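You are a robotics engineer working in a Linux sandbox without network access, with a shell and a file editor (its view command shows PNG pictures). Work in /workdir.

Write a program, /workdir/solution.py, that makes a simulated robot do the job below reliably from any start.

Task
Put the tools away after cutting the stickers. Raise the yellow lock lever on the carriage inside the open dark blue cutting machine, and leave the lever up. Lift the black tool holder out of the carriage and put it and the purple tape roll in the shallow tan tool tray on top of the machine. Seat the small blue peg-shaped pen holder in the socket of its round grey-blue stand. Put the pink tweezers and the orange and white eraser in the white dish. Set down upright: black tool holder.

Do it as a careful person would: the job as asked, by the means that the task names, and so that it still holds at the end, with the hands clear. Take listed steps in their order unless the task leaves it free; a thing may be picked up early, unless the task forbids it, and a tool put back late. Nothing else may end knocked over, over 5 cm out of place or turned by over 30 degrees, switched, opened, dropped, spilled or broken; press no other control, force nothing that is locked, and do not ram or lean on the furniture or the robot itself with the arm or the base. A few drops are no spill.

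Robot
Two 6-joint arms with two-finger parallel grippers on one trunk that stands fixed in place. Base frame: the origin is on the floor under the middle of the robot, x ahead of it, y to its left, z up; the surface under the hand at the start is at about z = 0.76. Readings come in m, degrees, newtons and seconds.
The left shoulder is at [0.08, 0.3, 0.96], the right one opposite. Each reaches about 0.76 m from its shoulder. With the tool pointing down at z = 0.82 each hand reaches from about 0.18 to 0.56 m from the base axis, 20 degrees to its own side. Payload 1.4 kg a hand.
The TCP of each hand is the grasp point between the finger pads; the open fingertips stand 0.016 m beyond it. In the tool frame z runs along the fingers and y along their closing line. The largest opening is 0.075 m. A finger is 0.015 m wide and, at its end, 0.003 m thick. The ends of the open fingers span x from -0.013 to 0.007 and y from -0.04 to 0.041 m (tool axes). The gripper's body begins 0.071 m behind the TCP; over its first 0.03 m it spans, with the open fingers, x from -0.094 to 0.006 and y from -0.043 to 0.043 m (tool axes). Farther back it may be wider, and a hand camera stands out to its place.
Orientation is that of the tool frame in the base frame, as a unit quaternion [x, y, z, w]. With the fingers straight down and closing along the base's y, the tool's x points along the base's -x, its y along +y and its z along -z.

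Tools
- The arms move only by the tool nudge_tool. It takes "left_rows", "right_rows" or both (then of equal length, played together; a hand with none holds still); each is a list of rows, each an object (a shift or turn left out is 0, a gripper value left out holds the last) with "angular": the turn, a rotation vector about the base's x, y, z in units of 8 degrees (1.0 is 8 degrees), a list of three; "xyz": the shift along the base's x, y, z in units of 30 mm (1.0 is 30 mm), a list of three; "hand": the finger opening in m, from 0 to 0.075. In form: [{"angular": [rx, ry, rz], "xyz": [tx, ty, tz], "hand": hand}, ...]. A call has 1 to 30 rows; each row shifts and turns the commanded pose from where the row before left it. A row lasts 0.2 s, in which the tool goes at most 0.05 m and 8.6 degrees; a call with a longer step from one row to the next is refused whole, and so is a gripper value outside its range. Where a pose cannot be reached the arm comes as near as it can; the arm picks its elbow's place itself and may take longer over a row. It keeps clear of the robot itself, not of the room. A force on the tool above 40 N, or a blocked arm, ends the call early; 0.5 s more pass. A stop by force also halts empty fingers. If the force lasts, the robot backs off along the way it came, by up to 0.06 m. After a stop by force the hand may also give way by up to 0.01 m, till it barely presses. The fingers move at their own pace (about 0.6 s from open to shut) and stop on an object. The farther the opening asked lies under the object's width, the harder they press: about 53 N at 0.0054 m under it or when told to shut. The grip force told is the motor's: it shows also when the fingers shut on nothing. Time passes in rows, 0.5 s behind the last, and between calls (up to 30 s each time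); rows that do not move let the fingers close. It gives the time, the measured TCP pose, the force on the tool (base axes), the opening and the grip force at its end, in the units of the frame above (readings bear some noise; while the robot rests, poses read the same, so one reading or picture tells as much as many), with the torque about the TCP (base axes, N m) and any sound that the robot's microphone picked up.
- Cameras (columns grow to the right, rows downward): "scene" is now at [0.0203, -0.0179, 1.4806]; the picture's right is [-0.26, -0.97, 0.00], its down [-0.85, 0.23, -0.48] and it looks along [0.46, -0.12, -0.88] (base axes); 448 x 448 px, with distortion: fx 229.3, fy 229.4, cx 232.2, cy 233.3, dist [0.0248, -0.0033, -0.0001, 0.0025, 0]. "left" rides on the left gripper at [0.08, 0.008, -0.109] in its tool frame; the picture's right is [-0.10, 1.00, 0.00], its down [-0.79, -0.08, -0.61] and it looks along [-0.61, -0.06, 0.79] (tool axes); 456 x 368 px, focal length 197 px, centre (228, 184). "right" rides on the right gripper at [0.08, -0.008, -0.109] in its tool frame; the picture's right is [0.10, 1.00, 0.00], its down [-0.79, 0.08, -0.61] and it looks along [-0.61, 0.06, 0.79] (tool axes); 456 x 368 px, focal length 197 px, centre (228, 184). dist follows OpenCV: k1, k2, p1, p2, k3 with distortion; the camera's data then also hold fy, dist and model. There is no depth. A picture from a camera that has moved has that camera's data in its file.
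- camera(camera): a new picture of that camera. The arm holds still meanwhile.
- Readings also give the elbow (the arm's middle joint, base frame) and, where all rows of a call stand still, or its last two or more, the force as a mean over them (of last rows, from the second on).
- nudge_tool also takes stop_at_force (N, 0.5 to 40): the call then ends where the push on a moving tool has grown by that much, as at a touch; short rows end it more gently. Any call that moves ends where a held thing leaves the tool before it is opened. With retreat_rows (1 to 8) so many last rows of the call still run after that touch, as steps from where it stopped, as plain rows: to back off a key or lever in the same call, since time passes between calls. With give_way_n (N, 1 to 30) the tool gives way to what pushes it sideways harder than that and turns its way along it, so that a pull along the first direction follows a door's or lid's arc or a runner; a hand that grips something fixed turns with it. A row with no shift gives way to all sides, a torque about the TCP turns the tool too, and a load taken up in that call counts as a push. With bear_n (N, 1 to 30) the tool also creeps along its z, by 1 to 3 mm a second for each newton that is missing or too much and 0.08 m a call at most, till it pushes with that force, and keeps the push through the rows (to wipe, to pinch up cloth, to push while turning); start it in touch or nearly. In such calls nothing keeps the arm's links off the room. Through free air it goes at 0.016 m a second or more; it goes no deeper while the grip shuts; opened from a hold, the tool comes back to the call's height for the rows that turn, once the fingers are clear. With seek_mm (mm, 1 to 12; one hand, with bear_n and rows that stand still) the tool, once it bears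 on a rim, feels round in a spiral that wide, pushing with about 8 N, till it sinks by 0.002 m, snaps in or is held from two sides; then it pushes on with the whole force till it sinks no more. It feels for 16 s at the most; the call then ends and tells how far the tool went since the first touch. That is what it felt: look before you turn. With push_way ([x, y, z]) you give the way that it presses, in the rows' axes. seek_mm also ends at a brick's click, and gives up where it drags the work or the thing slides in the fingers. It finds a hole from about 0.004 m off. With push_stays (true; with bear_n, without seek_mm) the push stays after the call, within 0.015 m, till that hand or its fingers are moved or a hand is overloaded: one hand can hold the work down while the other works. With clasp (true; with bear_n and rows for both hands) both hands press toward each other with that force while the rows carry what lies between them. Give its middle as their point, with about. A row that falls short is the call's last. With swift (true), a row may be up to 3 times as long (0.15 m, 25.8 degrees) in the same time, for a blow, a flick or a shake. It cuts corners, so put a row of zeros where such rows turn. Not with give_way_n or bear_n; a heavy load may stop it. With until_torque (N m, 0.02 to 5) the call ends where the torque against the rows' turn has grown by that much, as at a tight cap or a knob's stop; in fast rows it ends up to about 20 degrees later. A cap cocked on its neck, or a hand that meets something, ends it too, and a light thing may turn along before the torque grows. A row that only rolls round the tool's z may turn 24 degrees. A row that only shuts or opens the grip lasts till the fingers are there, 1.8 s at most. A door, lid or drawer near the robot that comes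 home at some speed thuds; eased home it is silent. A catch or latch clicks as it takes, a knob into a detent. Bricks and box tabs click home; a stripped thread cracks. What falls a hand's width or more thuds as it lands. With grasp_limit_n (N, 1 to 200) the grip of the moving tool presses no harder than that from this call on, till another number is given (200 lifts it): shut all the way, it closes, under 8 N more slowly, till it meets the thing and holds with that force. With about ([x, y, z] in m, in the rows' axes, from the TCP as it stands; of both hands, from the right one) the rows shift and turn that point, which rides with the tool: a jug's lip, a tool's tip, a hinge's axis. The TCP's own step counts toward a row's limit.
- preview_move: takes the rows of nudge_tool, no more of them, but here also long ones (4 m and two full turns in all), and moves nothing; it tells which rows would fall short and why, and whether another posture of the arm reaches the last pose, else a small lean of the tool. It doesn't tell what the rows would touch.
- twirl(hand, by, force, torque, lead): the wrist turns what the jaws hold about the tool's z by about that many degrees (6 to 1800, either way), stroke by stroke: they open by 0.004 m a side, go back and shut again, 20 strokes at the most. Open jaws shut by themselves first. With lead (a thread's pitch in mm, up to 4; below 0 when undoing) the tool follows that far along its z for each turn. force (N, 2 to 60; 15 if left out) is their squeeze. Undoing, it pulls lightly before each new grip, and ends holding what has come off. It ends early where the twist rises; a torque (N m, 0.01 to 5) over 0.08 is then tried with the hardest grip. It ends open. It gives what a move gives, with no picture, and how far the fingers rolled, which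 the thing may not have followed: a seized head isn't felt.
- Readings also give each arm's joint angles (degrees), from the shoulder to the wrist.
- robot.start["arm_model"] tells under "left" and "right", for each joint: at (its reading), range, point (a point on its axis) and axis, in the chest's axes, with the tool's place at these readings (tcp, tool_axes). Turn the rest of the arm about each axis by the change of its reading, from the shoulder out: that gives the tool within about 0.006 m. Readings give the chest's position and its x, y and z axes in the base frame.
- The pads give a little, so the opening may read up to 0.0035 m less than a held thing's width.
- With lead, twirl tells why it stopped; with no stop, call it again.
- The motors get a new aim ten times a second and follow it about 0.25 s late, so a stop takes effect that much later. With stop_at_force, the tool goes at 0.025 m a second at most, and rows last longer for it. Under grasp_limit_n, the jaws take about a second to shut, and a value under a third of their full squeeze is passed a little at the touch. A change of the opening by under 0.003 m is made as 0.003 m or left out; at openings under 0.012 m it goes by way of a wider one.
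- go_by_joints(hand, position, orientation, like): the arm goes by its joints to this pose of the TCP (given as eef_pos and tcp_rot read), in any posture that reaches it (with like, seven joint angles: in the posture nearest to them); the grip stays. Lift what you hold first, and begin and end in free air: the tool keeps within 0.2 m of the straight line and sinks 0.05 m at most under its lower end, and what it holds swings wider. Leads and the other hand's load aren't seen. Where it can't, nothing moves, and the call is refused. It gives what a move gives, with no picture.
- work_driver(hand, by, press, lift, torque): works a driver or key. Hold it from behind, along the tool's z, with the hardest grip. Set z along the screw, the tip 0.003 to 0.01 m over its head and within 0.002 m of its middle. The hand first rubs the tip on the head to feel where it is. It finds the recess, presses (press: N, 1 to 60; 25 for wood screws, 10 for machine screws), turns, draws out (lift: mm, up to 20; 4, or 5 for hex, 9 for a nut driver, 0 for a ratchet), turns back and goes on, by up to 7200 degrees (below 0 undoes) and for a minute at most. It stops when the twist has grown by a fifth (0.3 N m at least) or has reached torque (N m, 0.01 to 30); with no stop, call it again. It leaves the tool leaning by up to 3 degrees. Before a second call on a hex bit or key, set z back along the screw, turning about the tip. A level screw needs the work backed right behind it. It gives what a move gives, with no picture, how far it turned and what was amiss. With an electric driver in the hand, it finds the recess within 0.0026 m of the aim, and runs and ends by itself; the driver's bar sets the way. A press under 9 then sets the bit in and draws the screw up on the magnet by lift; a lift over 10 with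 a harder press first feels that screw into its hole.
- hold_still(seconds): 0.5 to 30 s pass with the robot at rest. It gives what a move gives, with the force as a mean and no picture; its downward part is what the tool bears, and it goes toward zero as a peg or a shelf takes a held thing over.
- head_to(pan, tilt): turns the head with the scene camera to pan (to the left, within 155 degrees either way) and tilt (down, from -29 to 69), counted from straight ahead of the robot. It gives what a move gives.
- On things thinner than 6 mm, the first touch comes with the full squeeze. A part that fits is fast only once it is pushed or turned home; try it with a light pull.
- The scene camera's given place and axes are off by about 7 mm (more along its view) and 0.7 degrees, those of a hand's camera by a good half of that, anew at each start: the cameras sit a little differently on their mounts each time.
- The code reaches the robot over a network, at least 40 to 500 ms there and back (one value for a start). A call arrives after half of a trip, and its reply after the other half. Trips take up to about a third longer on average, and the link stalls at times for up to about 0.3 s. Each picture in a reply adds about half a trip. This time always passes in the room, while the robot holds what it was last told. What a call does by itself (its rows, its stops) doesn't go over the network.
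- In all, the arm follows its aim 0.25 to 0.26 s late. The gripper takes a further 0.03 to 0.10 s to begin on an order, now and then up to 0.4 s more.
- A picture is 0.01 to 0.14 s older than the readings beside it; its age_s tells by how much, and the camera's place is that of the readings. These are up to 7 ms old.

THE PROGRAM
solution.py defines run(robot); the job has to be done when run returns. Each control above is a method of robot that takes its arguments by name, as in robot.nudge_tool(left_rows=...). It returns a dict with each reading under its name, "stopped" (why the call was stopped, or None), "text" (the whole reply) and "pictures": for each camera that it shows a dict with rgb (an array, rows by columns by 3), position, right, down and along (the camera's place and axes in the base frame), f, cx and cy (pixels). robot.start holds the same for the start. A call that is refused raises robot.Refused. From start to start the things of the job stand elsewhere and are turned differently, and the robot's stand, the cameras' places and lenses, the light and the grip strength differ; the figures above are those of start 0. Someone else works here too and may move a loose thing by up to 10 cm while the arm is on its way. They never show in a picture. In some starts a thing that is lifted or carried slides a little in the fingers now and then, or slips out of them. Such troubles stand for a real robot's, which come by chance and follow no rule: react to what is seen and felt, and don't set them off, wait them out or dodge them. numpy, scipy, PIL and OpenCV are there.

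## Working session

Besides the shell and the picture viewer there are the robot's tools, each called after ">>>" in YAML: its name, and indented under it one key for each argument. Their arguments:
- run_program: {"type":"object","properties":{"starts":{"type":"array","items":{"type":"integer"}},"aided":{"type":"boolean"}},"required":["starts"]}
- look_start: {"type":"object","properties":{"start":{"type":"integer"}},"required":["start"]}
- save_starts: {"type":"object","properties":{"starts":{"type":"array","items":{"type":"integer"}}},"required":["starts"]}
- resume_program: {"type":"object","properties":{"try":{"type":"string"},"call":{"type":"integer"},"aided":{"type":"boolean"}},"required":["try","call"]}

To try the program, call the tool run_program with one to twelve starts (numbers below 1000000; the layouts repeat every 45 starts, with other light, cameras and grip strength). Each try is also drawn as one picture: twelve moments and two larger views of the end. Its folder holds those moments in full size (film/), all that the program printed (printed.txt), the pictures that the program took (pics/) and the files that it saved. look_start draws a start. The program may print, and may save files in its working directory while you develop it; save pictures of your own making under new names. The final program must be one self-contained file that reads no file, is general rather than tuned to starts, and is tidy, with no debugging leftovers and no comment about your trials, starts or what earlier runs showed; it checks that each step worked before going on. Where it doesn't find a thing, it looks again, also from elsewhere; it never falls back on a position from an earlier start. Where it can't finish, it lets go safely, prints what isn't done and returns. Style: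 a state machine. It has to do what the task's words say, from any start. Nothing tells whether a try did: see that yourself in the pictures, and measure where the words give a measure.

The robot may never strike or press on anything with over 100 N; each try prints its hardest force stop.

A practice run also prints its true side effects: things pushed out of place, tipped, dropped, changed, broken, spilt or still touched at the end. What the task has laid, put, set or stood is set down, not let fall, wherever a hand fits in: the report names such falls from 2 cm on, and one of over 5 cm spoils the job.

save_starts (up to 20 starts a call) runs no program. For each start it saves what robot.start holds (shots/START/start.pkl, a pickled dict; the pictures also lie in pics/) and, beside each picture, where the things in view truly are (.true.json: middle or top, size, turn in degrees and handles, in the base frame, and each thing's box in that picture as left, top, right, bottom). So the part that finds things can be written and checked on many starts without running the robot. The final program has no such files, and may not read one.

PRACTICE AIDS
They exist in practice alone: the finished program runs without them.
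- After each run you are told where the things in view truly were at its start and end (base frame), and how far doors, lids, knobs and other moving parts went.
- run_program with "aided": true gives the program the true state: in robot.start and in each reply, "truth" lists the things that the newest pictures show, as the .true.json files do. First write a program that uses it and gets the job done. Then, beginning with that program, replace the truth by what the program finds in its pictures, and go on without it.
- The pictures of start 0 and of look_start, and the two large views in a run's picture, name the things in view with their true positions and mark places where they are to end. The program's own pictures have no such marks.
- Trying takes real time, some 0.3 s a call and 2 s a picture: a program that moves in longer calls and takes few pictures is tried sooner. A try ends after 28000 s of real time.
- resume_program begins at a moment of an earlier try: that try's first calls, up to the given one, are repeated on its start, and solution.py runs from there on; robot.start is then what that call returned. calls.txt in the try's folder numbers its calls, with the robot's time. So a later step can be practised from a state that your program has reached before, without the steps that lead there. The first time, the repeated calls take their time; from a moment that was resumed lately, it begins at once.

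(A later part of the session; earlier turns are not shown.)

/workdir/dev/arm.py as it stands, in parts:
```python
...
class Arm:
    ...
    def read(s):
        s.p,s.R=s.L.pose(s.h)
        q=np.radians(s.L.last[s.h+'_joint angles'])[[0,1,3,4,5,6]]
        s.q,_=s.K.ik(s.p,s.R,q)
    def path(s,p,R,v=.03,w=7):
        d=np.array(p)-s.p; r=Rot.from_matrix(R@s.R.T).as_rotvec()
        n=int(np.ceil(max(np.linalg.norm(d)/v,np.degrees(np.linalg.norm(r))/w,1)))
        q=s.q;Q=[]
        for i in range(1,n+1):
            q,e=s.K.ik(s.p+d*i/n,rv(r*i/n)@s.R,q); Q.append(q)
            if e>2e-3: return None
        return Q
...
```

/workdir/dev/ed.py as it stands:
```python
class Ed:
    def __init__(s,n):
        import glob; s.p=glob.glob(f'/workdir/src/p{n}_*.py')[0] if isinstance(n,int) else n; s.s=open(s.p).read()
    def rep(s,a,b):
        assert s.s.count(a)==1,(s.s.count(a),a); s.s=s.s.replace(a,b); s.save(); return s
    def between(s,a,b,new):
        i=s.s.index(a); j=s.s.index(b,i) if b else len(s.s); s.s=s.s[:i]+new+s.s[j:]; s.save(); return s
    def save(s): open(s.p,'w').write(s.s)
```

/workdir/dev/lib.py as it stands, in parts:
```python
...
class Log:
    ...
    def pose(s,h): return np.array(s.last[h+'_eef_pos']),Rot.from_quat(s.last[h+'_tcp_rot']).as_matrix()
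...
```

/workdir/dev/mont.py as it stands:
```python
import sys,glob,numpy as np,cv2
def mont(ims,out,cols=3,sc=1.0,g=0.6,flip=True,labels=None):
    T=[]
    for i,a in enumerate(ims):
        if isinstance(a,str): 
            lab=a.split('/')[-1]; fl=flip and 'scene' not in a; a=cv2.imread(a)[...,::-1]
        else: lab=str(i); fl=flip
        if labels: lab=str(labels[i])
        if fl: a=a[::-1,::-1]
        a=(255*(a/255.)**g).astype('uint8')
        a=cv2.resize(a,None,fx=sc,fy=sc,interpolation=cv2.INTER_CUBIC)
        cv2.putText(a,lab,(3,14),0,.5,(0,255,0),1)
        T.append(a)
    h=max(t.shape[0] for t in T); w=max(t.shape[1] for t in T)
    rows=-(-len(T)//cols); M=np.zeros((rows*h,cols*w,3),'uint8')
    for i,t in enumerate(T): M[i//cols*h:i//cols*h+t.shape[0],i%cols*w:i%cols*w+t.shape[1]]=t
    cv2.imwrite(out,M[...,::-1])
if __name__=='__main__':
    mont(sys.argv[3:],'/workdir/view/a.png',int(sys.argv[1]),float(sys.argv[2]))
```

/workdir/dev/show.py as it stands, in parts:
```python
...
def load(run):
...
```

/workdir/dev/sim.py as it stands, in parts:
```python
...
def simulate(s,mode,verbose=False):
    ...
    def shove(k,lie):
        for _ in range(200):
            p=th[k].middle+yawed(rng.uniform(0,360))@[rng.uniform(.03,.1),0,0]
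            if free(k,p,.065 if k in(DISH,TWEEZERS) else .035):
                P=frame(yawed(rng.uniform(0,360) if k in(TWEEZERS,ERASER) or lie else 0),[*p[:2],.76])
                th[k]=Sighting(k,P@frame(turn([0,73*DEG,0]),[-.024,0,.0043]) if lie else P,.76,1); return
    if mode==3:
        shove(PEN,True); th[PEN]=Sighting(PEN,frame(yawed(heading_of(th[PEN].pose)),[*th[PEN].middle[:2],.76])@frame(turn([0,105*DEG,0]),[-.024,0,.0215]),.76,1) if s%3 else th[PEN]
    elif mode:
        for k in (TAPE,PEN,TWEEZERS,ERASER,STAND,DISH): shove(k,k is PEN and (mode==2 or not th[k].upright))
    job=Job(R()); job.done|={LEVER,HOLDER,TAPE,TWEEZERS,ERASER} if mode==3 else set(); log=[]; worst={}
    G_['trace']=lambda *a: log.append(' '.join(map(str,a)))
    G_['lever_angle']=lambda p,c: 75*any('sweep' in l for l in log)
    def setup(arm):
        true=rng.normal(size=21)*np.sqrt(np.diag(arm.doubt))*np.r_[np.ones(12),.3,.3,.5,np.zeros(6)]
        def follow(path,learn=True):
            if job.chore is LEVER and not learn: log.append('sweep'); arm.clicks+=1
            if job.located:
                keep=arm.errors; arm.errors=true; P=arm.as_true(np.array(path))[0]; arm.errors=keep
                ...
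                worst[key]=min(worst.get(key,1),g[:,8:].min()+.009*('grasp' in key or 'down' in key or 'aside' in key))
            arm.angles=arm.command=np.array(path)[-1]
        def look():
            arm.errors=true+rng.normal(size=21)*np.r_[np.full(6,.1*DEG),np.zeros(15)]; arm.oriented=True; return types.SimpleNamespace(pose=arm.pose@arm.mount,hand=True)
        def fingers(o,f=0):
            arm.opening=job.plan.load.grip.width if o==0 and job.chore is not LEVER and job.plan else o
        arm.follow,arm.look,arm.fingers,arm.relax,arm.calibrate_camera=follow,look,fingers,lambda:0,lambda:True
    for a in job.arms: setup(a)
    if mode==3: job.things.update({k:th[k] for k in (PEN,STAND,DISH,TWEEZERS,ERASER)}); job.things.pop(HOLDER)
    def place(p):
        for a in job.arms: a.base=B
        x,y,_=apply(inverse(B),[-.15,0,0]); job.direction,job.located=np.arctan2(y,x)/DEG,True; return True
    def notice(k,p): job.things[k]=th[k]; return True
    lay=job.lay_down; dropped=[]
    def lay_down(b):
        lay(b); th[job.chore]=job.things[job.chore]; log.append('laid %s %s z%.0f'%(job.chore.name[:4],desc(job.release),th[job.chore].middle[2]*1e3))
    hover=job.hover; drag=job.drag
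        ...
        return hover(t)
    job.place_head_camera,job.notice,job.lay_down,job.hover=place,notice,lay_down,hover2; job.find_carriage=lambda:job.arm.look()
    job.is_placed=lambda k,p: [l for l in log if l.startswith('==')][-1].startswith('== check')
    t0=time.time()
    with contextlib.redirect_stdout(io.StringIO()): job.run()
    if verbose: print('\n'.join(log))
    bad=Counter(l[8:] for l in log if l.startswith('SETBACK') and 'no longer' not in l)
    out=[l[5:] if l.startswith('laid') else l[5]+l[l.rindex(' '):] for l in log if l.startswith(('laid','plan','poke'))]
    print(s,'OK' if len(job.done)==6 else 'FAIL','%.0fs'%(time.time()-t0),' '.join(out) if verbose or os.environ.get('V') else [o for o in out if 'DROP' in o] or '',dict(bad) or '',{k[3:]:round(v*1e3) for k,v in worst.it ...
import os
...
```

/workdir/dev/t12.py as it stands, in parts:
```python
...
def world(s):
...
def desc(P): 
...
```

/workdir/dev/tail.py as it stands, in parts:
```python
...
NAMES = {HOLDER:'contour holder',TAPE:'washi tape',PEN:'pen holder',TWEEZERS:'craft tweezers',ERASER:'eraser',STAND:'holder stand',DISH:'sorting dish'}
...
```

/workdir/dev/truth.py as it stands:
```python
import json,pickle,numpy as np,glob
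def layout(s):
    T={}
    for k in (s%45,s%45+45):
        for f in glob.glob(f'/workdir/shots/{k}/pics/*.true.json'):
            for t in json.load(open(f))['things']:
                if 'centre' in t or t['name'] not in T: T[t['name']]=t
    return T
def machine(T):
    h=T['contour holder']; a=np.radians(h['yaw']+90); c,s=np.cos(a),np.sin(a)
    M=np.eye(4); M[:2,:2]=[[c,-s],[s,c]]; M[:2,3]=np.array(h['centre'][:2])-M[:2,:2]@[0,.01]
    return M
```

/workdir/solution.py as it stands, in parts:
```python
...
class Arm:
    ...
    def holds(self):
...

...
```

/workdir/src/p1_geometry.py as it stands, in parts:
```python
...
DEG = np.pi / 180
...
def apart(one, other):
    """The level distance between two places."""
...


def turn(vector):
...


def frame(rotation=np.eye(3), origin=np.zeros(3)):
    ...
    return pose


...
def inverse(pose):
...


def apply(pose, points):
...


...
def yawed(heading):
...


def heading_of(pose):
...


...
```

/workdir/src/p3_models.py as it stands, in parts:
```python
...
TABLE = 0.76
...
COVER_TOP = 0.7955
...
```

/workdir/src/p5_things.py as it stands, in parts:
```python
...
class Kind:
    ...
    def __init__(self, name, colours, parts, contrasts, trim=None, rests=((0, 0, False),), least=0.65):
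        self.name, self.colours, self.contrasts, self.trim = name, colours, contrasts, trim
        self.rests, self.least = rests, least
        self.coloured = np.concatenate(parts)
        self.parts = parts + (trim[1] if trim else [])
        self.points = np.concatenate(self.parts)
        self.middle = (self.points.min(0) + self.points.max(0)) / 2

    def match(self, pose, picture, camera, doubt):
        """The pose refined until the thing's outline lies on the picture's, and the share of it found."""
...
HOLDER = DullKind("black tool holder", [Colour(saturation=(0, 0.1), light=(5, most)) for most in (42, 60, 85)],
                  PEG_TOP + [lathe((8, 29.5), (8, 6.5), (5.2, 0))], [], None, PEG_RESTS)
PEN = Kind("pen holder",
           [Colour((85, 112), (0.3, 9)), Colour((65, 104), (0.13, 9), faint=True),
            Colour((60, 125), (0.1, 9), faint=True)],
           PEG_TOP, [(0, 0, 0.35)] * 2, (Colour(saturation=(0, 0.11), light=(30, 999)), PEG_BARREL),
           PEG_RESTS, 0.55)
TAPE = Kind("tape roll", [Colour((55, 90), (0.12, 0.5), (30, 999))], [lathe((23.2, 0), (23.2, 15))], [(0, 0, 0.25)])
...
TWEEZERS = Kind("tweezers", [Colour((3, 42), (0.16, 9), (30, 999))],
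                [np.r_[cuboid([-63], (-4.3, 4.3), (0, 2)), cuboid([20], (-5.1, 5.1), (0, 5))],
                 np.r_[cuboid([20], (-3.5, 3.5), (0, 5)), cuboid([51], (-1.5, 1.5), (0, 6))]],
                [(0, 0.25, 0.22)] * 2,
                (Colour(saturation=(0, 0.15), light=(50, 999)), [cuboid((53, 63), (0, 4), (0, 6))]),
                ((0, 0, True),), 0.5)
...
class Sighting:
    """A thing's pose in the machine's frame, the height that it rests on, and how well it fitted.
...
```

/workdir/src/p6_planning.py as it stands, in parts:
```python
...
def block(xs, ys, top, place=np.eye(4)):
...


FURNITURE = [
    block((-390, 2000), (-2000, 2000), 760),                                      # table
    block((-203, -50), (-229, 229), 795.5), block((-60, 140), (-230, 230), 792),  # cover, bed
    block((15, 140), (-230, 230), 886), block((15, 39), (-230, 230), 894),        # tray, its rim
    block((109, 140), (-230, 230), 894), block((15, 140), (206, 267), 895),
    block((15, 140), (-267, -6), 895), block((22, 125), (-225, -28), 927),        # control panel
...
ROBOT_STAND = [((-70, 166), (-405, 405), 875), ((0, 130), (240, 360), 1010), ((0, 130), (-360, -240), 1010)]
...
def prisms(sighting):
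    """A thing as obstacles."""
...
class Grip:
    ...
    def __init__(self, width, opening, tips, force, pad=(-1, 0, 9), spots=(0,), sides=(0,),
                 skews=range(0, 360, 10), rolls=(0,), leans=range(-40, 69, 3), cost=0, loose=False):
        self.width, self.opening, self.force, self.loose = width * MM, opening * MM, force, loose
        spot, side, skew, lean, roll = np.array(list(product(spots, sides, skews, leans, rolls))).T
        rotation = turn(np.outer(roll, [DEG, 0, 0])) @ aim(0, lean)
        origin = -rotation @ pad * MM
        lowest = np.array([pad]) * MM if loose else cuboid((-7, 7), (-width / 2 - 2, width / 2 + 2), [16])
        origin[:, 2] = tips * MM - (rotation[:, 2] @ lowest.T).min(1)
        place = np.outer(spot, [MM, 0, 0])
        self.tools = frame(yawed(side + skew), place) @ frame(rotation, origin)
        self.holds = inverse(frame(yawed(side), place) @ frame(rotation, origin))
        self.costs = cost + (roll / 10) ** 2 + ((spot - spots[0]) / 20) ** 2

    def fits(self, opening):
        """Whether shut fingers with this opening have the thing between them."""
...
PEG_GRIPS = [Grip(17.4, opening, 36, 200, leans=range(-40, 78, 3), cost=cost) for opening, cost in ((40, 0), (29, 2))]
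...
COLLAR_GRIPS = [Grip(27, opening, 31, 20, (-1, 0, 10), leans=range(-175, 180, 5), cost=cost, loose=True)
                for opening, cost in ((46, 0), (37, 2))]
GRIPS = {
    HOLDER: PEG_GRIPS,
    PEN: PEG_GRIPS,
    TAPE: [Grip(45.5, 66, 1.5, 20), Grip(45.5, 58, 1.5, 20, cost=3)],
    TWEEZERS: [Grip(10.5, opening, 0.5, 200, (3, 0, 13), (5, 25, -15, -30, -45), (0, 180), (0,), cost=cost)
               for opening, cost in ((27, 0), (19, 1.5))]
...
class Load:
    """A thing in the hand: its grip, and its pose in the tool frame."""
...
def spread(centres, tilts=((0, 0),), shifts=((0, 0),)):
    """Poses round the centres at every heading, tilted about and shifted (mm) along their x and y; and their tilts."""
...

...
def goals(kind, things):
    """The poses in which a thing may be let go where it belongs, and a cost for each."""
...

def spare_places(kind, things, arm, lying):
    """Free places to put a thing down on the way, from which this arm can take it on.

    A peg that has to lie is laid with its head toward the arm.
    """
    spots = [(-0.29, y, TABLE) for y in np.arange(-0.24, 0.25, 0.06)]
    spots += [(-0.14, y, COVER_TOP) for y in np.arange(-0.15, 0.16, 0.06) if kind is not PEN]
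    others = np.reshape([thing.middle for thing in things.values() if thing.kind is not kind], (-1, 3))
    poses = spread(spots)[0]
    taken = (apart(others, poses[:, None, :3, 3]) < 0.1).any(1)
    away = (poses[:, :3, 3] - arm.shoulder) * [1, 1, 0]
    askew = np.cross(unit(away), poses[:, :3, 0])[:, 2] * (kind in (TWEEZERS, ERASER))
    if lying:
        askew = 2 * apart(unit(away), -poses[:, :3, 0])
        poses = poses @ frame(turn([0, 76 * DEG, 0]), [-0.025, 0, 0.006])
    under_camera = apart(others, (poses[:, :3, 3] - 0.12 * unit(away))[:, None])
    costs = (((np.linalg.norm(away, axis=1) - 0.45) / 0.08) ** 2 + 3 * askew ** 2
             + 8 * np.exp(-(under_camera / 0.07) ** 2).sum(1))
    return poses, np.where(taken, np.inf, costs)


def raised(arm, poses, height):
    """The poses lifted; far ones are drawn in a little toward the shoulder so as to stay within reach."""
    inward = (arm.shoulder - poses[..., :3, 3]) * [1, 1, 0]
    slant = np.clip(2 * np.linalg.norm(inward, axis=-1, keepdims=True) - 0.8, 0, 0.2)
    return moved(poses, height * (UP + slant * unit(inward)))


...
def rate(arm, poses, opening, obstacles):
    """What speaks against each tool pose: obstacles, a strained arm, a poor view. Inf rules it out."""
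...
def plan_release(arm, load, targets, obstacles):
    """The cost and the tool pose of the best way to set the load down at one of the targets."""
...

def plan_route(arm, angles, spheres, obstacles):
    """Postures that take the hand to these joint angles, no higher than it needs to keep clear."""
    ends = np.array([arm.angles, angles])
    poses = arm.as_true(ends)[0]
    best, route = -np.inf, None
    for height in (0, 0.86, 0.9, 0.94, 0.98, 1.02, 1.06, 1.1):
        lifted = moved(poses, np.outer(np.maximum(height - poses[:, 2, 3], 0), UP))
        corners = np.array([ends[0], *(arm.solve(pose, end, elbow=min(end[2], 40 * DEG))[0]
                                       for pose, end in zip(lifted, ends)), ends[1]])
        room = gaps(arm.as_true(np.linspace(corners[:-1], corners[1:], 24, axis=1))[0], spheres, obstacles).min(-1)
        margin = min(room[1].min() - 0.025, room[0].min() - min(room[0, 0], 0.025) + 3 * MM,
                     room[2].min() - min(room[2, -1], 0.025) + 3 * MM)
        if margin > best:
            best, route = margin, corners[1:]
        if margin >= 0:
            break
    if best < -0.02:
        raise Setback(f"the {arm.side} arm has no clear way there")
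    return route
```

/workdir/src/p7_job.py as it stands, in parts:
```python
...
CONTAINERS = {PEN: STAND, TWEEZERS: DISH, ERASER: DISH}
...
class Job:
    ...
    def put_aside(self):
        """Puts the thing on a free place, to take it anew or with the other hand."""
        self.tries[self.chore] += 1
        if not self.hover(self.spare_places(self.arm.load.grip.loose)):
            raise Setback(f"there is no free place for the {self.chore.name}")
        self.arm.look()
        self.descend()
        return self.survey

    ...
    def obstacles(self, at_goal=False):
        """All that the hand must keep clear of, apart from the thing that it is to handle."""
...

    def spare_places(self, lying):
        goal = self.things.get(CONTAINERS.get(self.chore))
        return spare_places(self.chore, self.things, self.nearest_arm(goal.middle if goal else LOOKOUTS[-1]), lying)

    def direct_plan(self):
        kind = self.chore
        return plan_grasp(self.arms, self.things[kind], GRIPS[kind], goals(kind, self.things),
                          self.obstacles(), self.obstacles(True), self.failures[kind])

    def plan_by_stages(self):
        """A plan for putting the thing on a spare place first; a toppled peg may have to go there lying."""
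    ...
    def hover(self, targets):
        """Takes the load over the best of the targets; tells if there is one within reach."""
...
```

View /workdir/view/a.png

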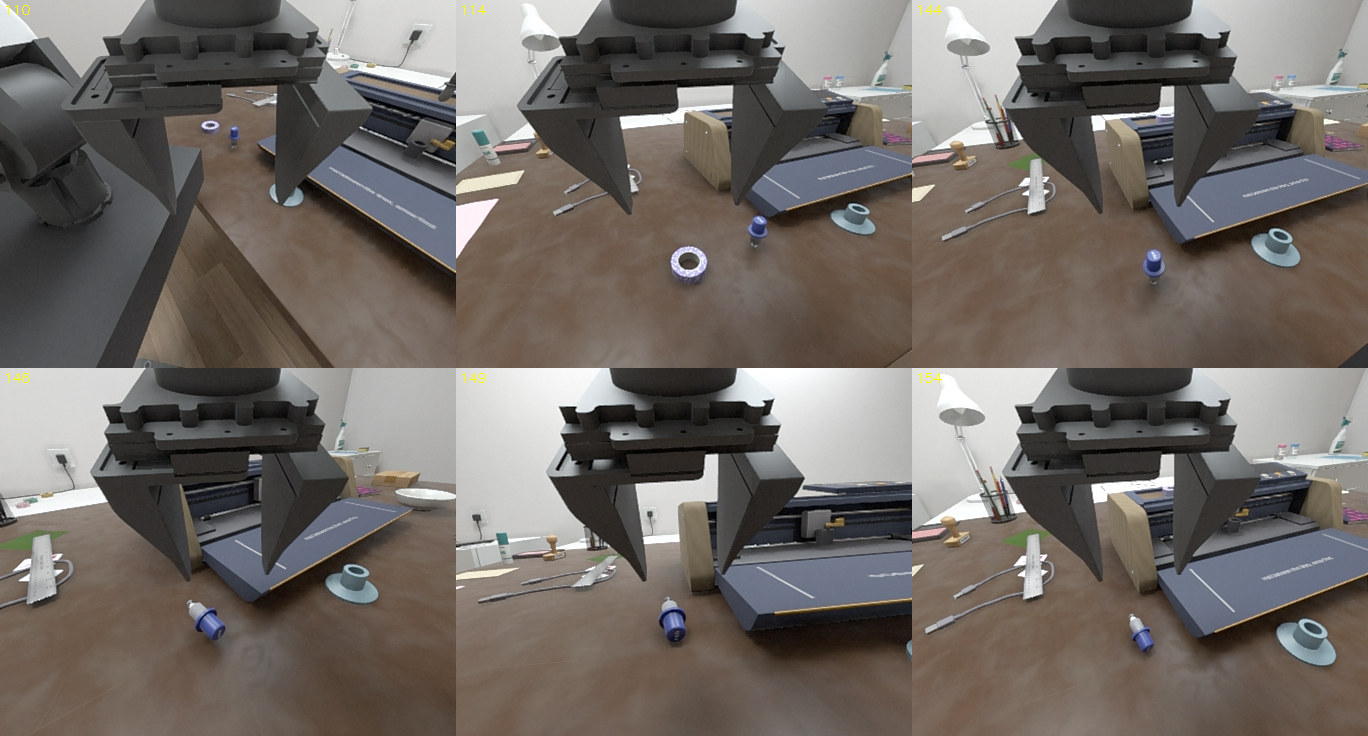

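```bash
cd /workdir && cat dev/t12.py | head -50; cat dev/core.py | head -20; python - <<'E'
import pickle,numpy as np
S=pickle.load(open('/workdir/shots/25/start.pkl','rb'))
for s in ('left','right'):
    m=S['arm_model'][s]; print(s,m['range'],m['at'])
print(np.round(m['point'],3),np.round(m['axis'],2),m['tcp'])
E
```

```text
from core import *
import time,types
K={'contour holder':HOLDER,'washi tape':TAPE,'pen holder':PEN,'craft tweezers':TWEEZERS,'eraser':ERASER,'holder stand':STAND,'sorting dish':DISH}
def world(s):
    T=layout(s); B=inverse(machine(T)); S=pickle.load(open(f'/workdir/shots/{s}/start.pkl','rb')); r=types.SimpleNamespace(start=S); A=[Arm(r,h) for h in('left','right')]
    for a in A: a.base=B
    th={}
    for n,k in K.items():
        t=T.get(n,{})
        if k is STAND: th[k]=Sighting(k,frame(origin=[-.239,.1,.76]),.76,1); continue
        if 'centre' not in t: continue
        P=B@frame(yawed(t['yaw']),[*t['centre'][:2],.804 if k is HOLDER else .76])
        if t['tilt']>45: P=P@frame(yawed(60))@frame(turn([0,73*DEG,0]),[-.024,0,.0043])
        th[k]=Sighting(k,P,.804 if k is HOLDER else .76,1)
    return A,th
def desc(P): 
    z=P[:3,2]; h=np.degrees(np.arctan2(-P[0,1],P[1,1])); l=np.degrees(np.arctan2(z[:2]@[np.cos(h*DEG),np.sin(h*DEG)],-z[2])); return '%d/%d'%(h,l)+('/r%d'%np.degrees(np.arcsin(P[2,1])) if abs(P[2,1])>.05 else '')
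if __name__=='__main__':
  for s in map(int,sys.argv[1:]):
    A,th=world(s); t0=time.time(); out=[]
    for k in (HOLDER,TAPE,PEN,TWEEZERS,ERASER):
        if k not in th or (k in(TWEEZERS,ERASER) and DISH not in th): out.append('-'); continue
        obs=lambda skip:FURNITURE+[block(*b,A[0].base) for b in ROBOT_STAND]+[p for o in th.values() if o.kind not in skip for p in prisms(o)]
        G=goals(k,th); o2=obs([k]+[TWEEZERS]*(k is ERASER)); pl=plan_grasp(A,th[k],G,obs([k]),o2)
        if pl is None: out.append(k.name+' NONE'); continue
        a=pl.arm; P=th[k].pose@pl.tool; c,Q=plan_release(a,pl.load,G,o2)
        out.append('%s%d %s(%.0f)>%s(%.0f)'%(a.side[0],(SLEEVE_GRIPS if k is HOLDER else GRIPS[k]).index(pl.load.grip),desc(P),rate(a,P[None],pl.load.grip.opening,obs([k]))[0],desc(Q),c)+(' z%.0f'%((Q@pl.load.pose)[2,3]*1e3) if k in(ERASER,TWEEZERS) else '')); th[k]=Sighting(k,Q@pl.load.pose,.76,1)
    print(s,' | '.join(out),'%.0fs'%(time.time()-t0),flush=True)
import glob,sys,pickle
sys.path.insert(0,'/workdir/dev')
for f in sorted(glob.glob('/workdir/src/p*.py')): exec(compile(open(f).read(),f,'exec'))
exec(open('/workdir/dev/tail.py').read())
from truth import layout,machine
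from mont import mont
np.set_printoptions(precision=2,suppress=True,linewidth=170)
def views(run):
    L=pickle.load(open(run+'/log.pkl','rb')); V=[]; last=dict(L[0][2]); cast={}
    for i,(n,kw,o) in enumerate(L[1:]):
        last.update(o)
        if n=='camera':
            h=kw['camera']; raw=o['pictures'][h]; cast.setdefault(h,colour_cast(raw['rgb']))
            d=dict(h=h,raw=raw,pic=Picture(raw,cast[h]),tag=o.get('tag'),truth={t['name']:t for t in o.get('truth',[])},call=i+1)
            if h!='scene':
                d['tool']=frame(Rotation.from_quat(last[h+'_tcp_rot']).as_matrix(),last[h+'_eef_pos']); d['w']=last[h+'_gripper_width']; d['q']=np.radians(last[h+'_joint angles'])[[0,1,3,4,5,6]]
            V.append(d)
    return V,L[0][2]
def rgb_of(pic):
    l,a,b=np.moveaxis(pic.layers,-1,0); g=l-(a+b)/3; return np.clip(np.dstack([g+a,g,g+b]),0,255)
left [[-148.0, 173.0], [-88.0, 118.0], [0.0, 0.0], [2.0, 175.0], [-88.0, 88.0], [2.0, 178.0], [-118.0, 118.0]] [0.23, 26.57, 0.0, 93.16, 59.89, 90.39, -0.25]
right [[-148.0, 173.0], [-88.0, 118.0], [0.0, 0.0], [2.0, 175.0], [-88.0, 88.0], [2.0, 178.0], [-118.0, 118.0]] [0.23, 26.67, 0.0, 93.3, 59.69, 90.22, -0.39]
[[ 0.06  -0.3   -0.041]
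 [ 0.08  -0.3    0.   ]
 [ 0.08  -0.3    0.   ]
 [ 0.198 -0.299  0.236]
 [ 0.441 -0.298  0.166]
 [ 0.481 -0.298  0.092]
 [ 0.441 -0.299  0.056]] [[ 0.    0.    1.  ]
 [-0.    1.    0.  ]
 [ 0.    0.    0.  ]
 [-0.    1.    0.  ]
 [-0.    1.    0.  ]
 [-1.   -0.   -0.01]
 [ 0.01 -0.   -1.  ]] [0.3981, -0.2996, -0.0751]
```

```bash
cd /workdir/dev && cat > t61.py <<'E'
from t12 import *
A,th=world(25); B=A[0].base
for k in (TAPE,HOLDER): th.pop(k)
print({k.name:np.round(v.middle*1e3) for k,v in th.items()}, A[0].shoulder)
th[PEN]=Sighting(PEN,frame(yawed(-170),[-.153,.294,.76])@frame(turn([0,105*DEG,0]),[-.024,0,.0215]),.76,1)
obs=FURNITURE+[block(*b,B) for b in ROBOT_STAND]+[p for o in th.values() if o.kind is not PEN for p in prisms(o)]
a=A[0]
for name,grips in(('peg',PEG_GRIPS),('collar',COLLAR_GRIPS)):
  for g in grips:
    P=th[PEN].pose@g.tools; c=rate(a,P,g.opening,obs); o=np.argsort(c)[:6]
    print(name,(c<np.inf).sum(),[(desc(P[i]),round(c[i],1)) for i in o if c[i]<np.inf])
T=spare_places(PEN,th,a,True); print(np.unique(np.round(T[0][T[1]<np.inf][:,:2,3]/.06),axis=0), np.sort(T[1])[:5])
g=COLLAR_GRIPS[0]; P=th[PEN].pose@g.tools; c=rate(a,P,g.opening,obs)
for i in np.argsort(c)[:10]:
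    r=plan_release(a,Load(PEN,g,g.holds[i]),T,obs); print(desc(P[i]),c[i],r[0],r[1] is not None and desc(r[1]))
E
OMP_NUM_THREADS=1 python t61.py
```

```text
{'pen holder': array([-221.,  285.,  785.]), 'tweezers': array([-329., -235.,  763.]), 'eraser': array([-310., -458.,  766.]), 'stand': array([-239.,  100.,  775.]), 'dish': array([-181., -377.,  780.])} [-0.52  0.17  0.96]
peg 0 []
peg 0 []
collar 40 [('9/19', np.float64(0.7)), ('9/25', np.float64(0.8)), ('9/29', np.float64(0.8)), ('9/15', np.float64(0.8)), ('9/35', np.float64(1.0)), ('9/9', np.float64(1.0))]
collar 48 [('9/19', np.float64(0.7)), ('9/25', np.float64(0.7)), ('9/29', np.float64(0.8)), ('9/15', np.float64(0.8)), ('9/35', np.float64(0.9)), ('7/20/r-9', np.float64(0.9))]
[[-5. -2.]
 [-5. -1.]
 [-5.  0.]
 [-5.  4.]
 [-4. -2.]
 [-4. -1.]
 [-4.  0.]
 [-4.  4.]] [0.94 1.23 1.38 2.24 2.46]
9/19 0.7322166783266437 inf False
9/25 0.7639635566706366 inf False
9/29 0.8049119528921976 inf False
9/15 0.8116545333452825 inf False
9/35 0.9541877166991539 inf False
9/9 0.9994669486908273 inf False
7/15/r-9 1.0810074930195992 inf False
7/20/r-9 1.0892464187660984 inf False
7/10/r-9 1.1384665472684838 inf False
7/25/r-9 1.163108635200414 inf False
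```

```bash
cd /workdir/dev && cat > t62.py <<'E'
from core import *
import os
n=0
for d in sorted(glob.glob('/workdir/runs/0*_start*')):
    if not os.path.exists(d+'/log.pkl') or not os.path.exists(d+'/out.txt') or int(d.split('/')[-1][:3])<14: continue
    out=open(d+'/out.txt').read()
    L=pickle.load(open(d+'/log.pkl','rb')); M=None; last={}; tcp={}; ev=[]; near={}
    if not L[0][2].get('truth'): continue
    n+=1
    for i,(nm,kw,o) in enumerate(L):
        if isinstance(o,str): continue
        for h in('left','right'):
            if h+'_eef_pos' in o: tcp[h]=np.array(o[h+'_eef_pos'])
        for k,(c,_,_) in last.items():
            if min(np.linalg.norm(p-c) for p in tcp.values())<.03+.03*('twee' in k or 'dish' in k): near[k]=True
        for t in o.get('truth') or []:
            if 'centre' not in t: continue
            if t['name']=='craft plotter' and M is None: M=frame(yawed(t['yaw']+90),np.array([*t['centre'][:2],0])-yawed(t['yaw']+90)@[.032,0,0])
            if t['name'] in NAMES.values():
                c=np.array(t['centre']); k=t['name']
                if k in last and apart(c,last[k][0])>.012 and not near.get(k): ev.append((i,k,last[k],(c,t['yaw'],t['tilt'])))
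                if k not in last or np.linalg.norm(c-last[k][0])>.002: near[k]=min(np.linalg.norm(p-c) for p in tcp.values())<.06
                last[k]=(c,t['yaw'],t['tilt'])
    for i,k,a,b in ev:
        if M is not None and a[0][2]<.8: print(d.split('/')[-1],i,k,np.round(apply(inverse(M),a[0])*1e3)[:2],np.round(apply(inverse(M),b[0])*1e3),'d %.0f'%(apart(a[0],b[0])*1e3),'yaw %+.0f'%((b[1]-a[1]+180)%360-180),'tilt',a[2],b[2])
print(n)
E
timeout 550 python t62.py
```

```text
017_start1 148 craft tweezers [-319. -187.] [-298. -104.  761.] d 86 yaw +0 tilt 0 0
018_start17 100 pen holder [-197.  339.] [-205.  431.  774.] d 92 yaw -4 tilt 0 104
020_start22 121 pen holder [-242.  348.] [-255.  344.  826.] d 14 yaw +0 tilt 1 1
021_start27 110 pen holder [-343.  125.] [-353.  132.  827.] d 12 yaw +0 tilt 1 1
024_start28 66 washi tape [-178.  330.] [-89. 345. 767.] d 90 yaw -3 tilt 0 0
024_start31 109 pen holder [-303.  203.] [-265.  284.  774.] d 89 yaw -10 tilt 0 104
025_start32 200 pen holder [-291.  203.] [-257.  230.  784.] d 43 yaw +9 tilt 0 88
025_start32 201 pen holder [-257.  230.] [-216.  262.  777.] d 52 yaw +2 tilt 88 100
025_start32 218 pen holder [-218.  260.] [-230.  265.  811.] d 13 yaw +0 tilt 104 103
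025_start34 130 pen holder [-221.  330.] [-284.  400.  774.] d 94 yaw -57 tilt 0 89
027_start34 84 washi tape [-132.  401.] [-178.  369.  767.] d 56 yaw +2 tilt 0 0
027_start38 111 pen holder [-268.  175.] [-345.  147.  773.] d 82 yaw +30 tilt 0 81
028_start40 146 craft tweezers [-264. -259.] [-298. -308.  761.] d 60 yaw +3 tilt 0 0
029_start38 111 pen holder [-268.  175.] [-345.  147.  773.] d 82 yaw +30 tilt 0 81
65
```

```bash
cd /workdir && cat > /tmp/e2.py <<'E'
import sys; sys.path.insert(0,'dev')
from ed import Ed
e=Ed(6)
e.between('def spare_places(','def raised(','''def spare_poses(kind, things, lying):
    """Poses at free places, for putting a thing down on its way; a peg may have to lie."""
    spots = [(x, y, TABLE) for x in (-0.31, -0.27 - 0.01 * (kind is TWEEZERS)) for y in np.arange(-0.36, 0.37, 0.06)]
    spots += [(x, y, TABLE) for x in (-0.21, -0.14) for y in (-0.4, -0.33, 0.33, 0.4)]
    spots += [(-0.14, y, COVER_TOP) for y in np.arange(-0.15, 0.16, 0.06) if kind is not PEN]
    others = [thing for thing in things.values() if thing.kind is not kind]
    spots = [spot for spot in spots
             if all(apart(other.middle, spot) > other.kind.radius + kind.radius + 0.03 for other in others)]
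    poses = spread(spots)[0][::2]
    return poses @ frame(turn([0, 76 * DEG, 0]), [-0.025, 0, 0.006]) if lying else poses


''')
e.rep('''        self.costs = cost + (roll / 10) ** 2 + ((spot - spots[0]) / 20) ** 2
''','''        self.costs = cost + (roll / 10) ** 2 + ((spot - spots[0]) / 20) ** 2
        self.plain = np.nonzero((self.costs == cost) & (skew % 180 == 0) & np.isin(lean, leans[::3]))[0]
''')
e.rep('''def plan_route(''','''def onward_costs(arms, kind, poses, targets, obstacles, target_obstacles):
    """For each pose of a thing, the cost of taking it from there to one of the targets in a plain grip."""
    costs, grip = np.full(len(poses), np.inf), GRIPS[kind][0]
    for arm, number in product(arms, grip.plain):
        release = plan_release(arm, Load(kind, grip, grip.holds[number]), targets, target_obstacles)[0]
        worth = costs > release + 1
        if worth.any():
            total = release + rate(arm, poses[worth] @ grip.tools[number], grip.opening, obstacles)
            costs[worth] = np.minimum(costs[worth], total)
    return costs


def plan_route(''')
e=Ed(5)
e.rep('''        self.middle = (self.points.min(0) + self.points.max(0)) / 2
''','''        self.middle = (self.points.min(0) + self.points.max(0)) / 2
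        self.radius = np.linalg.norm(self.points - self.middle, axis=1).max()
''')
e=Ed(7)
e.between('    def spare_places(','    def direct_plan','''    def spare_places(self, lying):
        """Places to put the thing down on its way, and the cost of taking it on from each."""
        kind = self.chore
        poses = spare_poses(kind, self.things, lying)
        if CONTAINERS.get(kind) not in (None, *self.things):
            return poses, np.zeros(len(poses))
        return poses, onward_costs(self.arms, kind, poses, goals(kind, self.things),
                                   self.obstacles(), self.obstacles(True))

''')
e.rep('''        if not self.hover(self.spare_places(self.arm.load.grip.loose)):
''','''        poses, costs = self.spare_places(self.arm.load.grip.loose)
        if not self.hover((poses, np.minimum(costs, 50))):
''')
e=Ed('dev/sim.py')
e.rep('''    elif mode:
''','''    elif mode==4:
        for _ in range(200):
            p=th[PEN].middle+yawed(rng.uniform(0,360))@[rng.uniform(.04,.1),0,0]
            if -.36<p[0] and (p[0]<-.233 or abs(p[1])>.259+.038*(p[0]>-.1)) and all(apart(p,o.middle)>.03+o.kind.radius*.8 for o in th.values() if o.kind not in(PEN,TAPE)): break
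        T=rng.choice([76,104]); hd=rng.uniform(-180,180); th[PEN]=Sighting(PEN,frame(yawed(hd),[*p[:2],.76])@frame(turn([0,T*DEG,0]),[-.024,0,.006 if T<90 else .0205]),.76,1); th.pop(TAPE); th.pop(HOLDER); note='%s hd %.0f T%d'%(np.round(p[:2]*1e3),hd,T)
    elif mode:
''')
e.rep("if mode==3 else set()","if mode>=3 else set()")
e.rep("    if mode==3: job.things.update","    if mode>=3: job.things.update")
e.rep("    print(s,'OK'","    print(s,note if mode==4 else '','OK'")
E
python /tmp/e2.py; nproc; export OMP_NUM_THREADS=1; V=1 timeout 560 python dev/sim.py 4 $(seq 0 29) 2>&1 | cut -c1-200
```

```text
2
0 [-194.  272.] hd -44 T76 OK 1s l -47/-8/r-10 pen  -69/68 z789   aside 0 stretch 0
1 [-125.  392.] hd -170 T104 FAIL 44s  {'there is no way to take the pen holder': 8}  aside 0 stretch 0
2 [-247.  308.] hd -150 T104 OK 1s l -150/-39 pen  -69/65 z789   aside 0 stretch 0
3 [-309.  275.] hd -48 T76 OK 1s l -45/-23/r10 pen  -19/53 z789   aside 0 stretch 0
4 [-297.  324.] hd -64 T76 OK 1s l -61/-26/r10 pen  -30/50 z789   aside 0 stretch 0
5 [-288.  353.] hd 105 T104 OK 1s l 105/-39 pen  -10/65 z789   aside 0 stretch 0
6 [-136.  368.] hd -149 T76 OK 1s l 31/45 pen  80/-31 z789   aside 0 stretch 0
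7 [-288.  266.] hd 60 T76 OK 1s l 57/-26/r-10 pen  -30/50 z789   aside 0 stretch 0
8 [-216.  363.] hd 177 T104 FAIL 46s  {'there is no way to take the pen holder': 8}  aside 0 stretch 0
9 [-338.  195.] hd -73 T76 OK 1s l -73/-29 pen  -69/47 z789   aside 0 stretch 0
10 [-294.  169.] hd 61 T104 OK 1s l 61/-39 pen  9/65 z789   aside 0 stretch 0
11 [-260.  277.] hd 1 T76 OK 1s l -1/-20/r-10 pen  -69/56 z789   aside 0 stretch 0
12 [-291.  230.] hd 68 T104 OK 1s l 68/-36 pen  0/68 z789   aside 0 stretch 0
13 [-252.  299.] hd -43 T76 OK 1s l -43/-14 pen  -10/61 z789   aside 0 stretch 0
14 [-275.  355.] hd -73 T76 OK 1s l -71/-26/r10 pen  -30/50 z789   aside 0 stretch 0
15 [-347.  149.] hd -61 T76 OK 1s r -56/-26/r19 pen  29/50 z789   aside 0 stretch 0
16 [-292.  349.] hd 162 T76 OK 1s l -15/36/r-10 pen  -140/-40 z789   aside 0 stretch 0
17 [-215.  300.] hd -114 T104 OK 1s l -114/-39 pen  9/65 z789  {'seat pen holder': -14, 'check pen holder': -14} aside 0 stretch 0
18 [-348.  250.] hd -16 T104 OK 8s l -16/-30 pen  -40/74 z785 l -60/23 pen  -19/23 z789   aside 1 stretch 0
19 [-220.  263.] hd 45 T104 OK 11s l 48/-4/r-10 pen  -59/23 z772 l -58/-23/r10 pen  -30/52 z789   aside 1 stretch 0
20 [-198.  299.] hd -154 T76 OK 1s l 26/42 pen  89/-34 z789   aside 0 stretch 0
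21 [-348.  112.] hd -8 T104 FAIL 7s l -8/-27 {"the left arm can't reach there": 45}  aside 1 stretch 9
22 [-157.  332.] hd 34 T76 OK 9s l 34/24 pen  -59/23 z772 l -58/-23/r10 pen  -19/53 z789   aside 1 stretch 0
23 [-317.  126.] hd -137 T104 OK 7s l -137/-27 pen  -40/77 z785 l -50/23 pen  -19/23 z789   aside 1 stretch 0
24 [-273.  303.] hd -70 T76 OK 1s l -67/-20/r10 pen  -19/56 z789   aside 0 stretch 0
25 [-175.  274.] hd -129 T104 FAIL 31s  {'there is no way to take the pen holder': 8}  aside 0 stretch 0
26 [-299.  113.] hd 164 T76 OK 1s r -16/36 pen  -109/-39 z789   aside 0 stretch 0
27 [-357.   79.] hd 17 T76 OK 1s l 12/-23/r-19 pen  -30/52 z789   aside 0 stretch 0
28 [-348.   62.] hd -116 T76 OK 1s r 64/36 pen  170/-40 z789   aside 0 stretch 0
29 [-228.  357.] hd 27 T104 OK 11s l 27/-9 pen  40/19 z772 l 38/-26/r-10 pen  0/50 z789   aside 1 stretch 0
```

```bash
cd /workdir/dev && export OMP_NUM_THREADS=1; V=1 timeout 560 python sim.py 4 21v 17v 2>&1 | cut -c1-160 | awk 'NR<22 || /^17 /{print} f&&n++<28{print} /^21 /{f=1}'; cat > t61.py <<'E'
from t12 import *
for s,p,hd in((1,(-.125,.392),-170),(8,(-.216,.363),177),(25,(-.175,.274),-129)):
  A,th=world(s); B=A[0].base
  for k in (TAPE,HOLDER): th.pop(k)
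  print(s,A[0].shoulder)
  th[PEN]=Sighting(PEN,frame(yawed(hd),[*p,.76])@frame(turn([0,104*DEG,0]),[-.024,0,.0205]),.76,1)
  obs=FURNITURE+[block(*b,B) for b in ROBOT_STAND]+[p for o in th.values() if o.kind is not PEN for p in prisms(o)]
  a=A[0]; G=goals(PEN,th); g=PEG_GRIPS[0]
  for arm in A: print(' seat',[(L,round(c,1)) for L in range(40) for c in [float(plan_release(arm,Load(PEN,g,g.holds[L]),G,obs)[0])] if c<99 and L%3==0])
  P=spare_poses(PEN,th,True); c=onward_costs(A,PEN,P,G,obs,obs)
  print(' onward',(c<np.inf).sum(),[(*np.round(P[i,:2,3]*1e3).astype(int).tolist(),int(heading_of(P[i])),round(float(c[i]),1)) for i in np.argsort(c)[:8]])
  g=COLLAR_GRIPS[0]; Q=th[PEN].pose@g.tools; k=rate(a,Q,g.opening,obs)
  print(' collar',[(desc(Q[i]),round(float(k[i]),1),int((rate(a,P@inverse(g.holds[i]),.035,obs)<np.inf).sum()),float(np.round((c+rate(a,P@inverse(g.holds[i]),.035,obs)).min(),1))) for i in np.argsort(k)[:40:4]])
E
python t61.py
```

```text
== prepare None
== survey None
== choose None
== approach pen holder
  travelled -30/22 [-399.23  142.23 1000.  ] [-0. -0. -0.  0. -0.  0.]
plan left -8/-27
  travelled -8/-27 [-324.51  109.21  838.  ] [ 0. -0.  0. -0. -0. -0.]
== grasp pen holder
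  closing [-0. -0. -0. -0. -0.  0.]
  closed 17.4 [-0. -0. -0. -0. -0.  0.]
== carry pen holder
== put_aside pen holder
  travelled -20/77 [-318.45  363.08  851.42] [ 0.  0. -0. -0. -0. -0.]
  sink [-0.   -0.    0.    0.    0.    0.01]
  sink [-0. -0.  0.  0.  0.  0.]
  sink [-0. -0.  0.  0.  0.  0.]
  stretch [3.99 2.07 1.71 1.14 3.66 0.19]
  stretch [7.74 3.7  3.13 1.77 6.89 0.58]
SETBACK the left arm can't reach there
== recover pen holder
  stretch [8.9  4.21 3.61 1.95 7.84 0.82]
== prepare None
== survey None
== choose None
== approach pen holder
  travelled -15/22 [-272.88  314.91 1000.  ] [ 0. -0.  0.  0.  0.  0.]
plan left -114/-39
  travelled -114/-39 [-225.14  276.05  836.94] [-0.  0. -0.  0. -0. -0.]
== grasp pen holder
  closing [-0.  0. -0.  0. -0. -0.]
  closed 17.4 [-0.  0. -0.  0. -0. -0.]
== carry pen holder
  travelled 10/65 [-247.45   98.51  858.11] [-0.  0.  0. -0. -0.  0.]
== seat pen holder
  sink [-0.    0.   -0.   -0.   -0.   -0.01]
  sink [-0.  0. -0. -0. -0. -0.]
  sink [-0.  0. -0. -0. -0. -0.]
laid pen  9/65 z789
== check pen holder
  travelled -30/22 [-290.96  130.    930.  ] [ 0. -0.  0. -0.  0. -0.]
doubtful []
== survey pen holder
== choose pen holder
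17 [-215.  300.] hd -114 T104 OK 1s l -114/-39 pen  9/65 z789  {'seat pen holder': -14, 'check pen holder': -14} aside 0 stretch 0
17 [-215.  300.] hd -114 T104 OK 1s l -114/-39 pen  9/65 z789  {'seat pen holder': -14, 'check pen holder': -14} aside 0 stretch 0
1 [-0.62  0.3   0.96]
 seat [(0, 2.0), (3, 1.3), (6, 1.0), (9, 1.0), (12, 1.2), (15, 1.0), (18, 0.5), (21, 0.3), (24, 0.3), (27, 0.6), (30, 1.0), (33, 1.7), (36, 5.4)]
 seat [(0, 2.5), (3, 2.8), (6, 3.1), (9, 4.0), (21, 1.2), (24, 0.7), (27, 0.8), (30, 1.2), (33, 1.8), (36, 5.3)]
 onward 255 [(-287, -9, 160, 2.2), (-245, 0, 180, 2.2), (-187, 321, 160, 2.2), (-247, -9, 160, 2.2), (-117, 321, 160, 2.2), (-187, 391, 160, 2.2), (-191, 314, 140, 2.2), (-121, 314, 140, 2.3)]
 collar [('9/24', 1.0, 0, inf), ('9/39', 1.3, 0, inf), ('7/24/r-9', 1.6, 0, inf), ('12/24/r9', 1.9, 0, inf), ('12/34/r9', 2.1, 0, inf), ('12/14/r9', 2.3, 0, inf), ('12/9/r9', 3.1, 0, inf), ('7/4/r-9', 4.9, 0, inf), ('-167/-104/r-9', inf, 0, inf), ('-167/-84/r-9', inf, 0, inf)]
8 [-0.62  0.3   0.96]
 seat [(0, 2.0), (3, 1.3), (6, 1.0), (9, 1.0), (12, 1.2), (15, 1.0), (18, 0.5), (21, 0.3), (24, 0.3), (27, 0.6), (30, 1.0), (33, 1.7), (36, 5.4)]
 seat [(0, 2.5), (3, 2.8), (6, 3.1), (9, 4.0), (21, 1.2), (24, 0.7), (27, 0.8), (30, 1.2), (33, 1.8), (36, 5.3)]
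 onward 273 [(-245, 0, 180, 2.2), (-287, -9, 160, 2.2), (-187, 321, 160, 2.2), (-247, -9, 160, 2.2), (-117, 321, 160, 2.2), (-187, 391, 160, 2.2), (-191, 314, 140, 2.2), (-121, 314, 140, 2.3)]
 collar [('-2/24', 0.7, 0, inf), ('-2/34', 0.8, 0, inf), ('-5/14/r-9', 1.2, 0, inf), ('-5/24/r-9', 1.3, 0, inf), ('0/24/r9', 1.3, 0, inf), ('-5/0/r-9', 1.6, 0, inf), ('0/34/r9', 1.7, 0, inf), ('0/39/r9', 1.9, 0, inf), ('-2/-10', 2.2, 0, inf), ('0/49/r9', 3.0, 0, inf)]
25 [-0.52  0.17  0.96]
 seat [(0, 1.5), (3, 1.0), (6, 0.8), (9, 0.7), (12, 0.8), (15, 0.7), (18, 0.4), (21, 0.3), (24, 0.4), (27, 0.8), (30, 1.4), (33, 2.3), (36, 6.6)]
 seat []
 onward 274 [(-245, -120, 180, 2.0), (-245, -60, 180, 2.0), (-187, 321, 160, 2.0), (-117, 321, 160, 2.0), (-247, -51, -160, 2.0), (-285, -60, 180, 2.0), (-287, -51, -160, 2.0), (-247, 351, 160, 2.0)]
 collar [('51/-10', 1.5, 0, inf), ('51/-5', 1.6, 0, inf), ('51/-15', 1.6, 0, inf), ('48/-16/r-9', 1.7, 0, inf), ('48/24/r-9', 1.9, 0, inf), ('53/-5/r9', 2.3, 0, inf), ('53/4/r9', 2.6, 0, inf), ('48/34/r-9', 3.1, 0, inf), ('51/-25', 4.0, 0, inf), ('53/24/r9', 5.0, 0, inf)]
```

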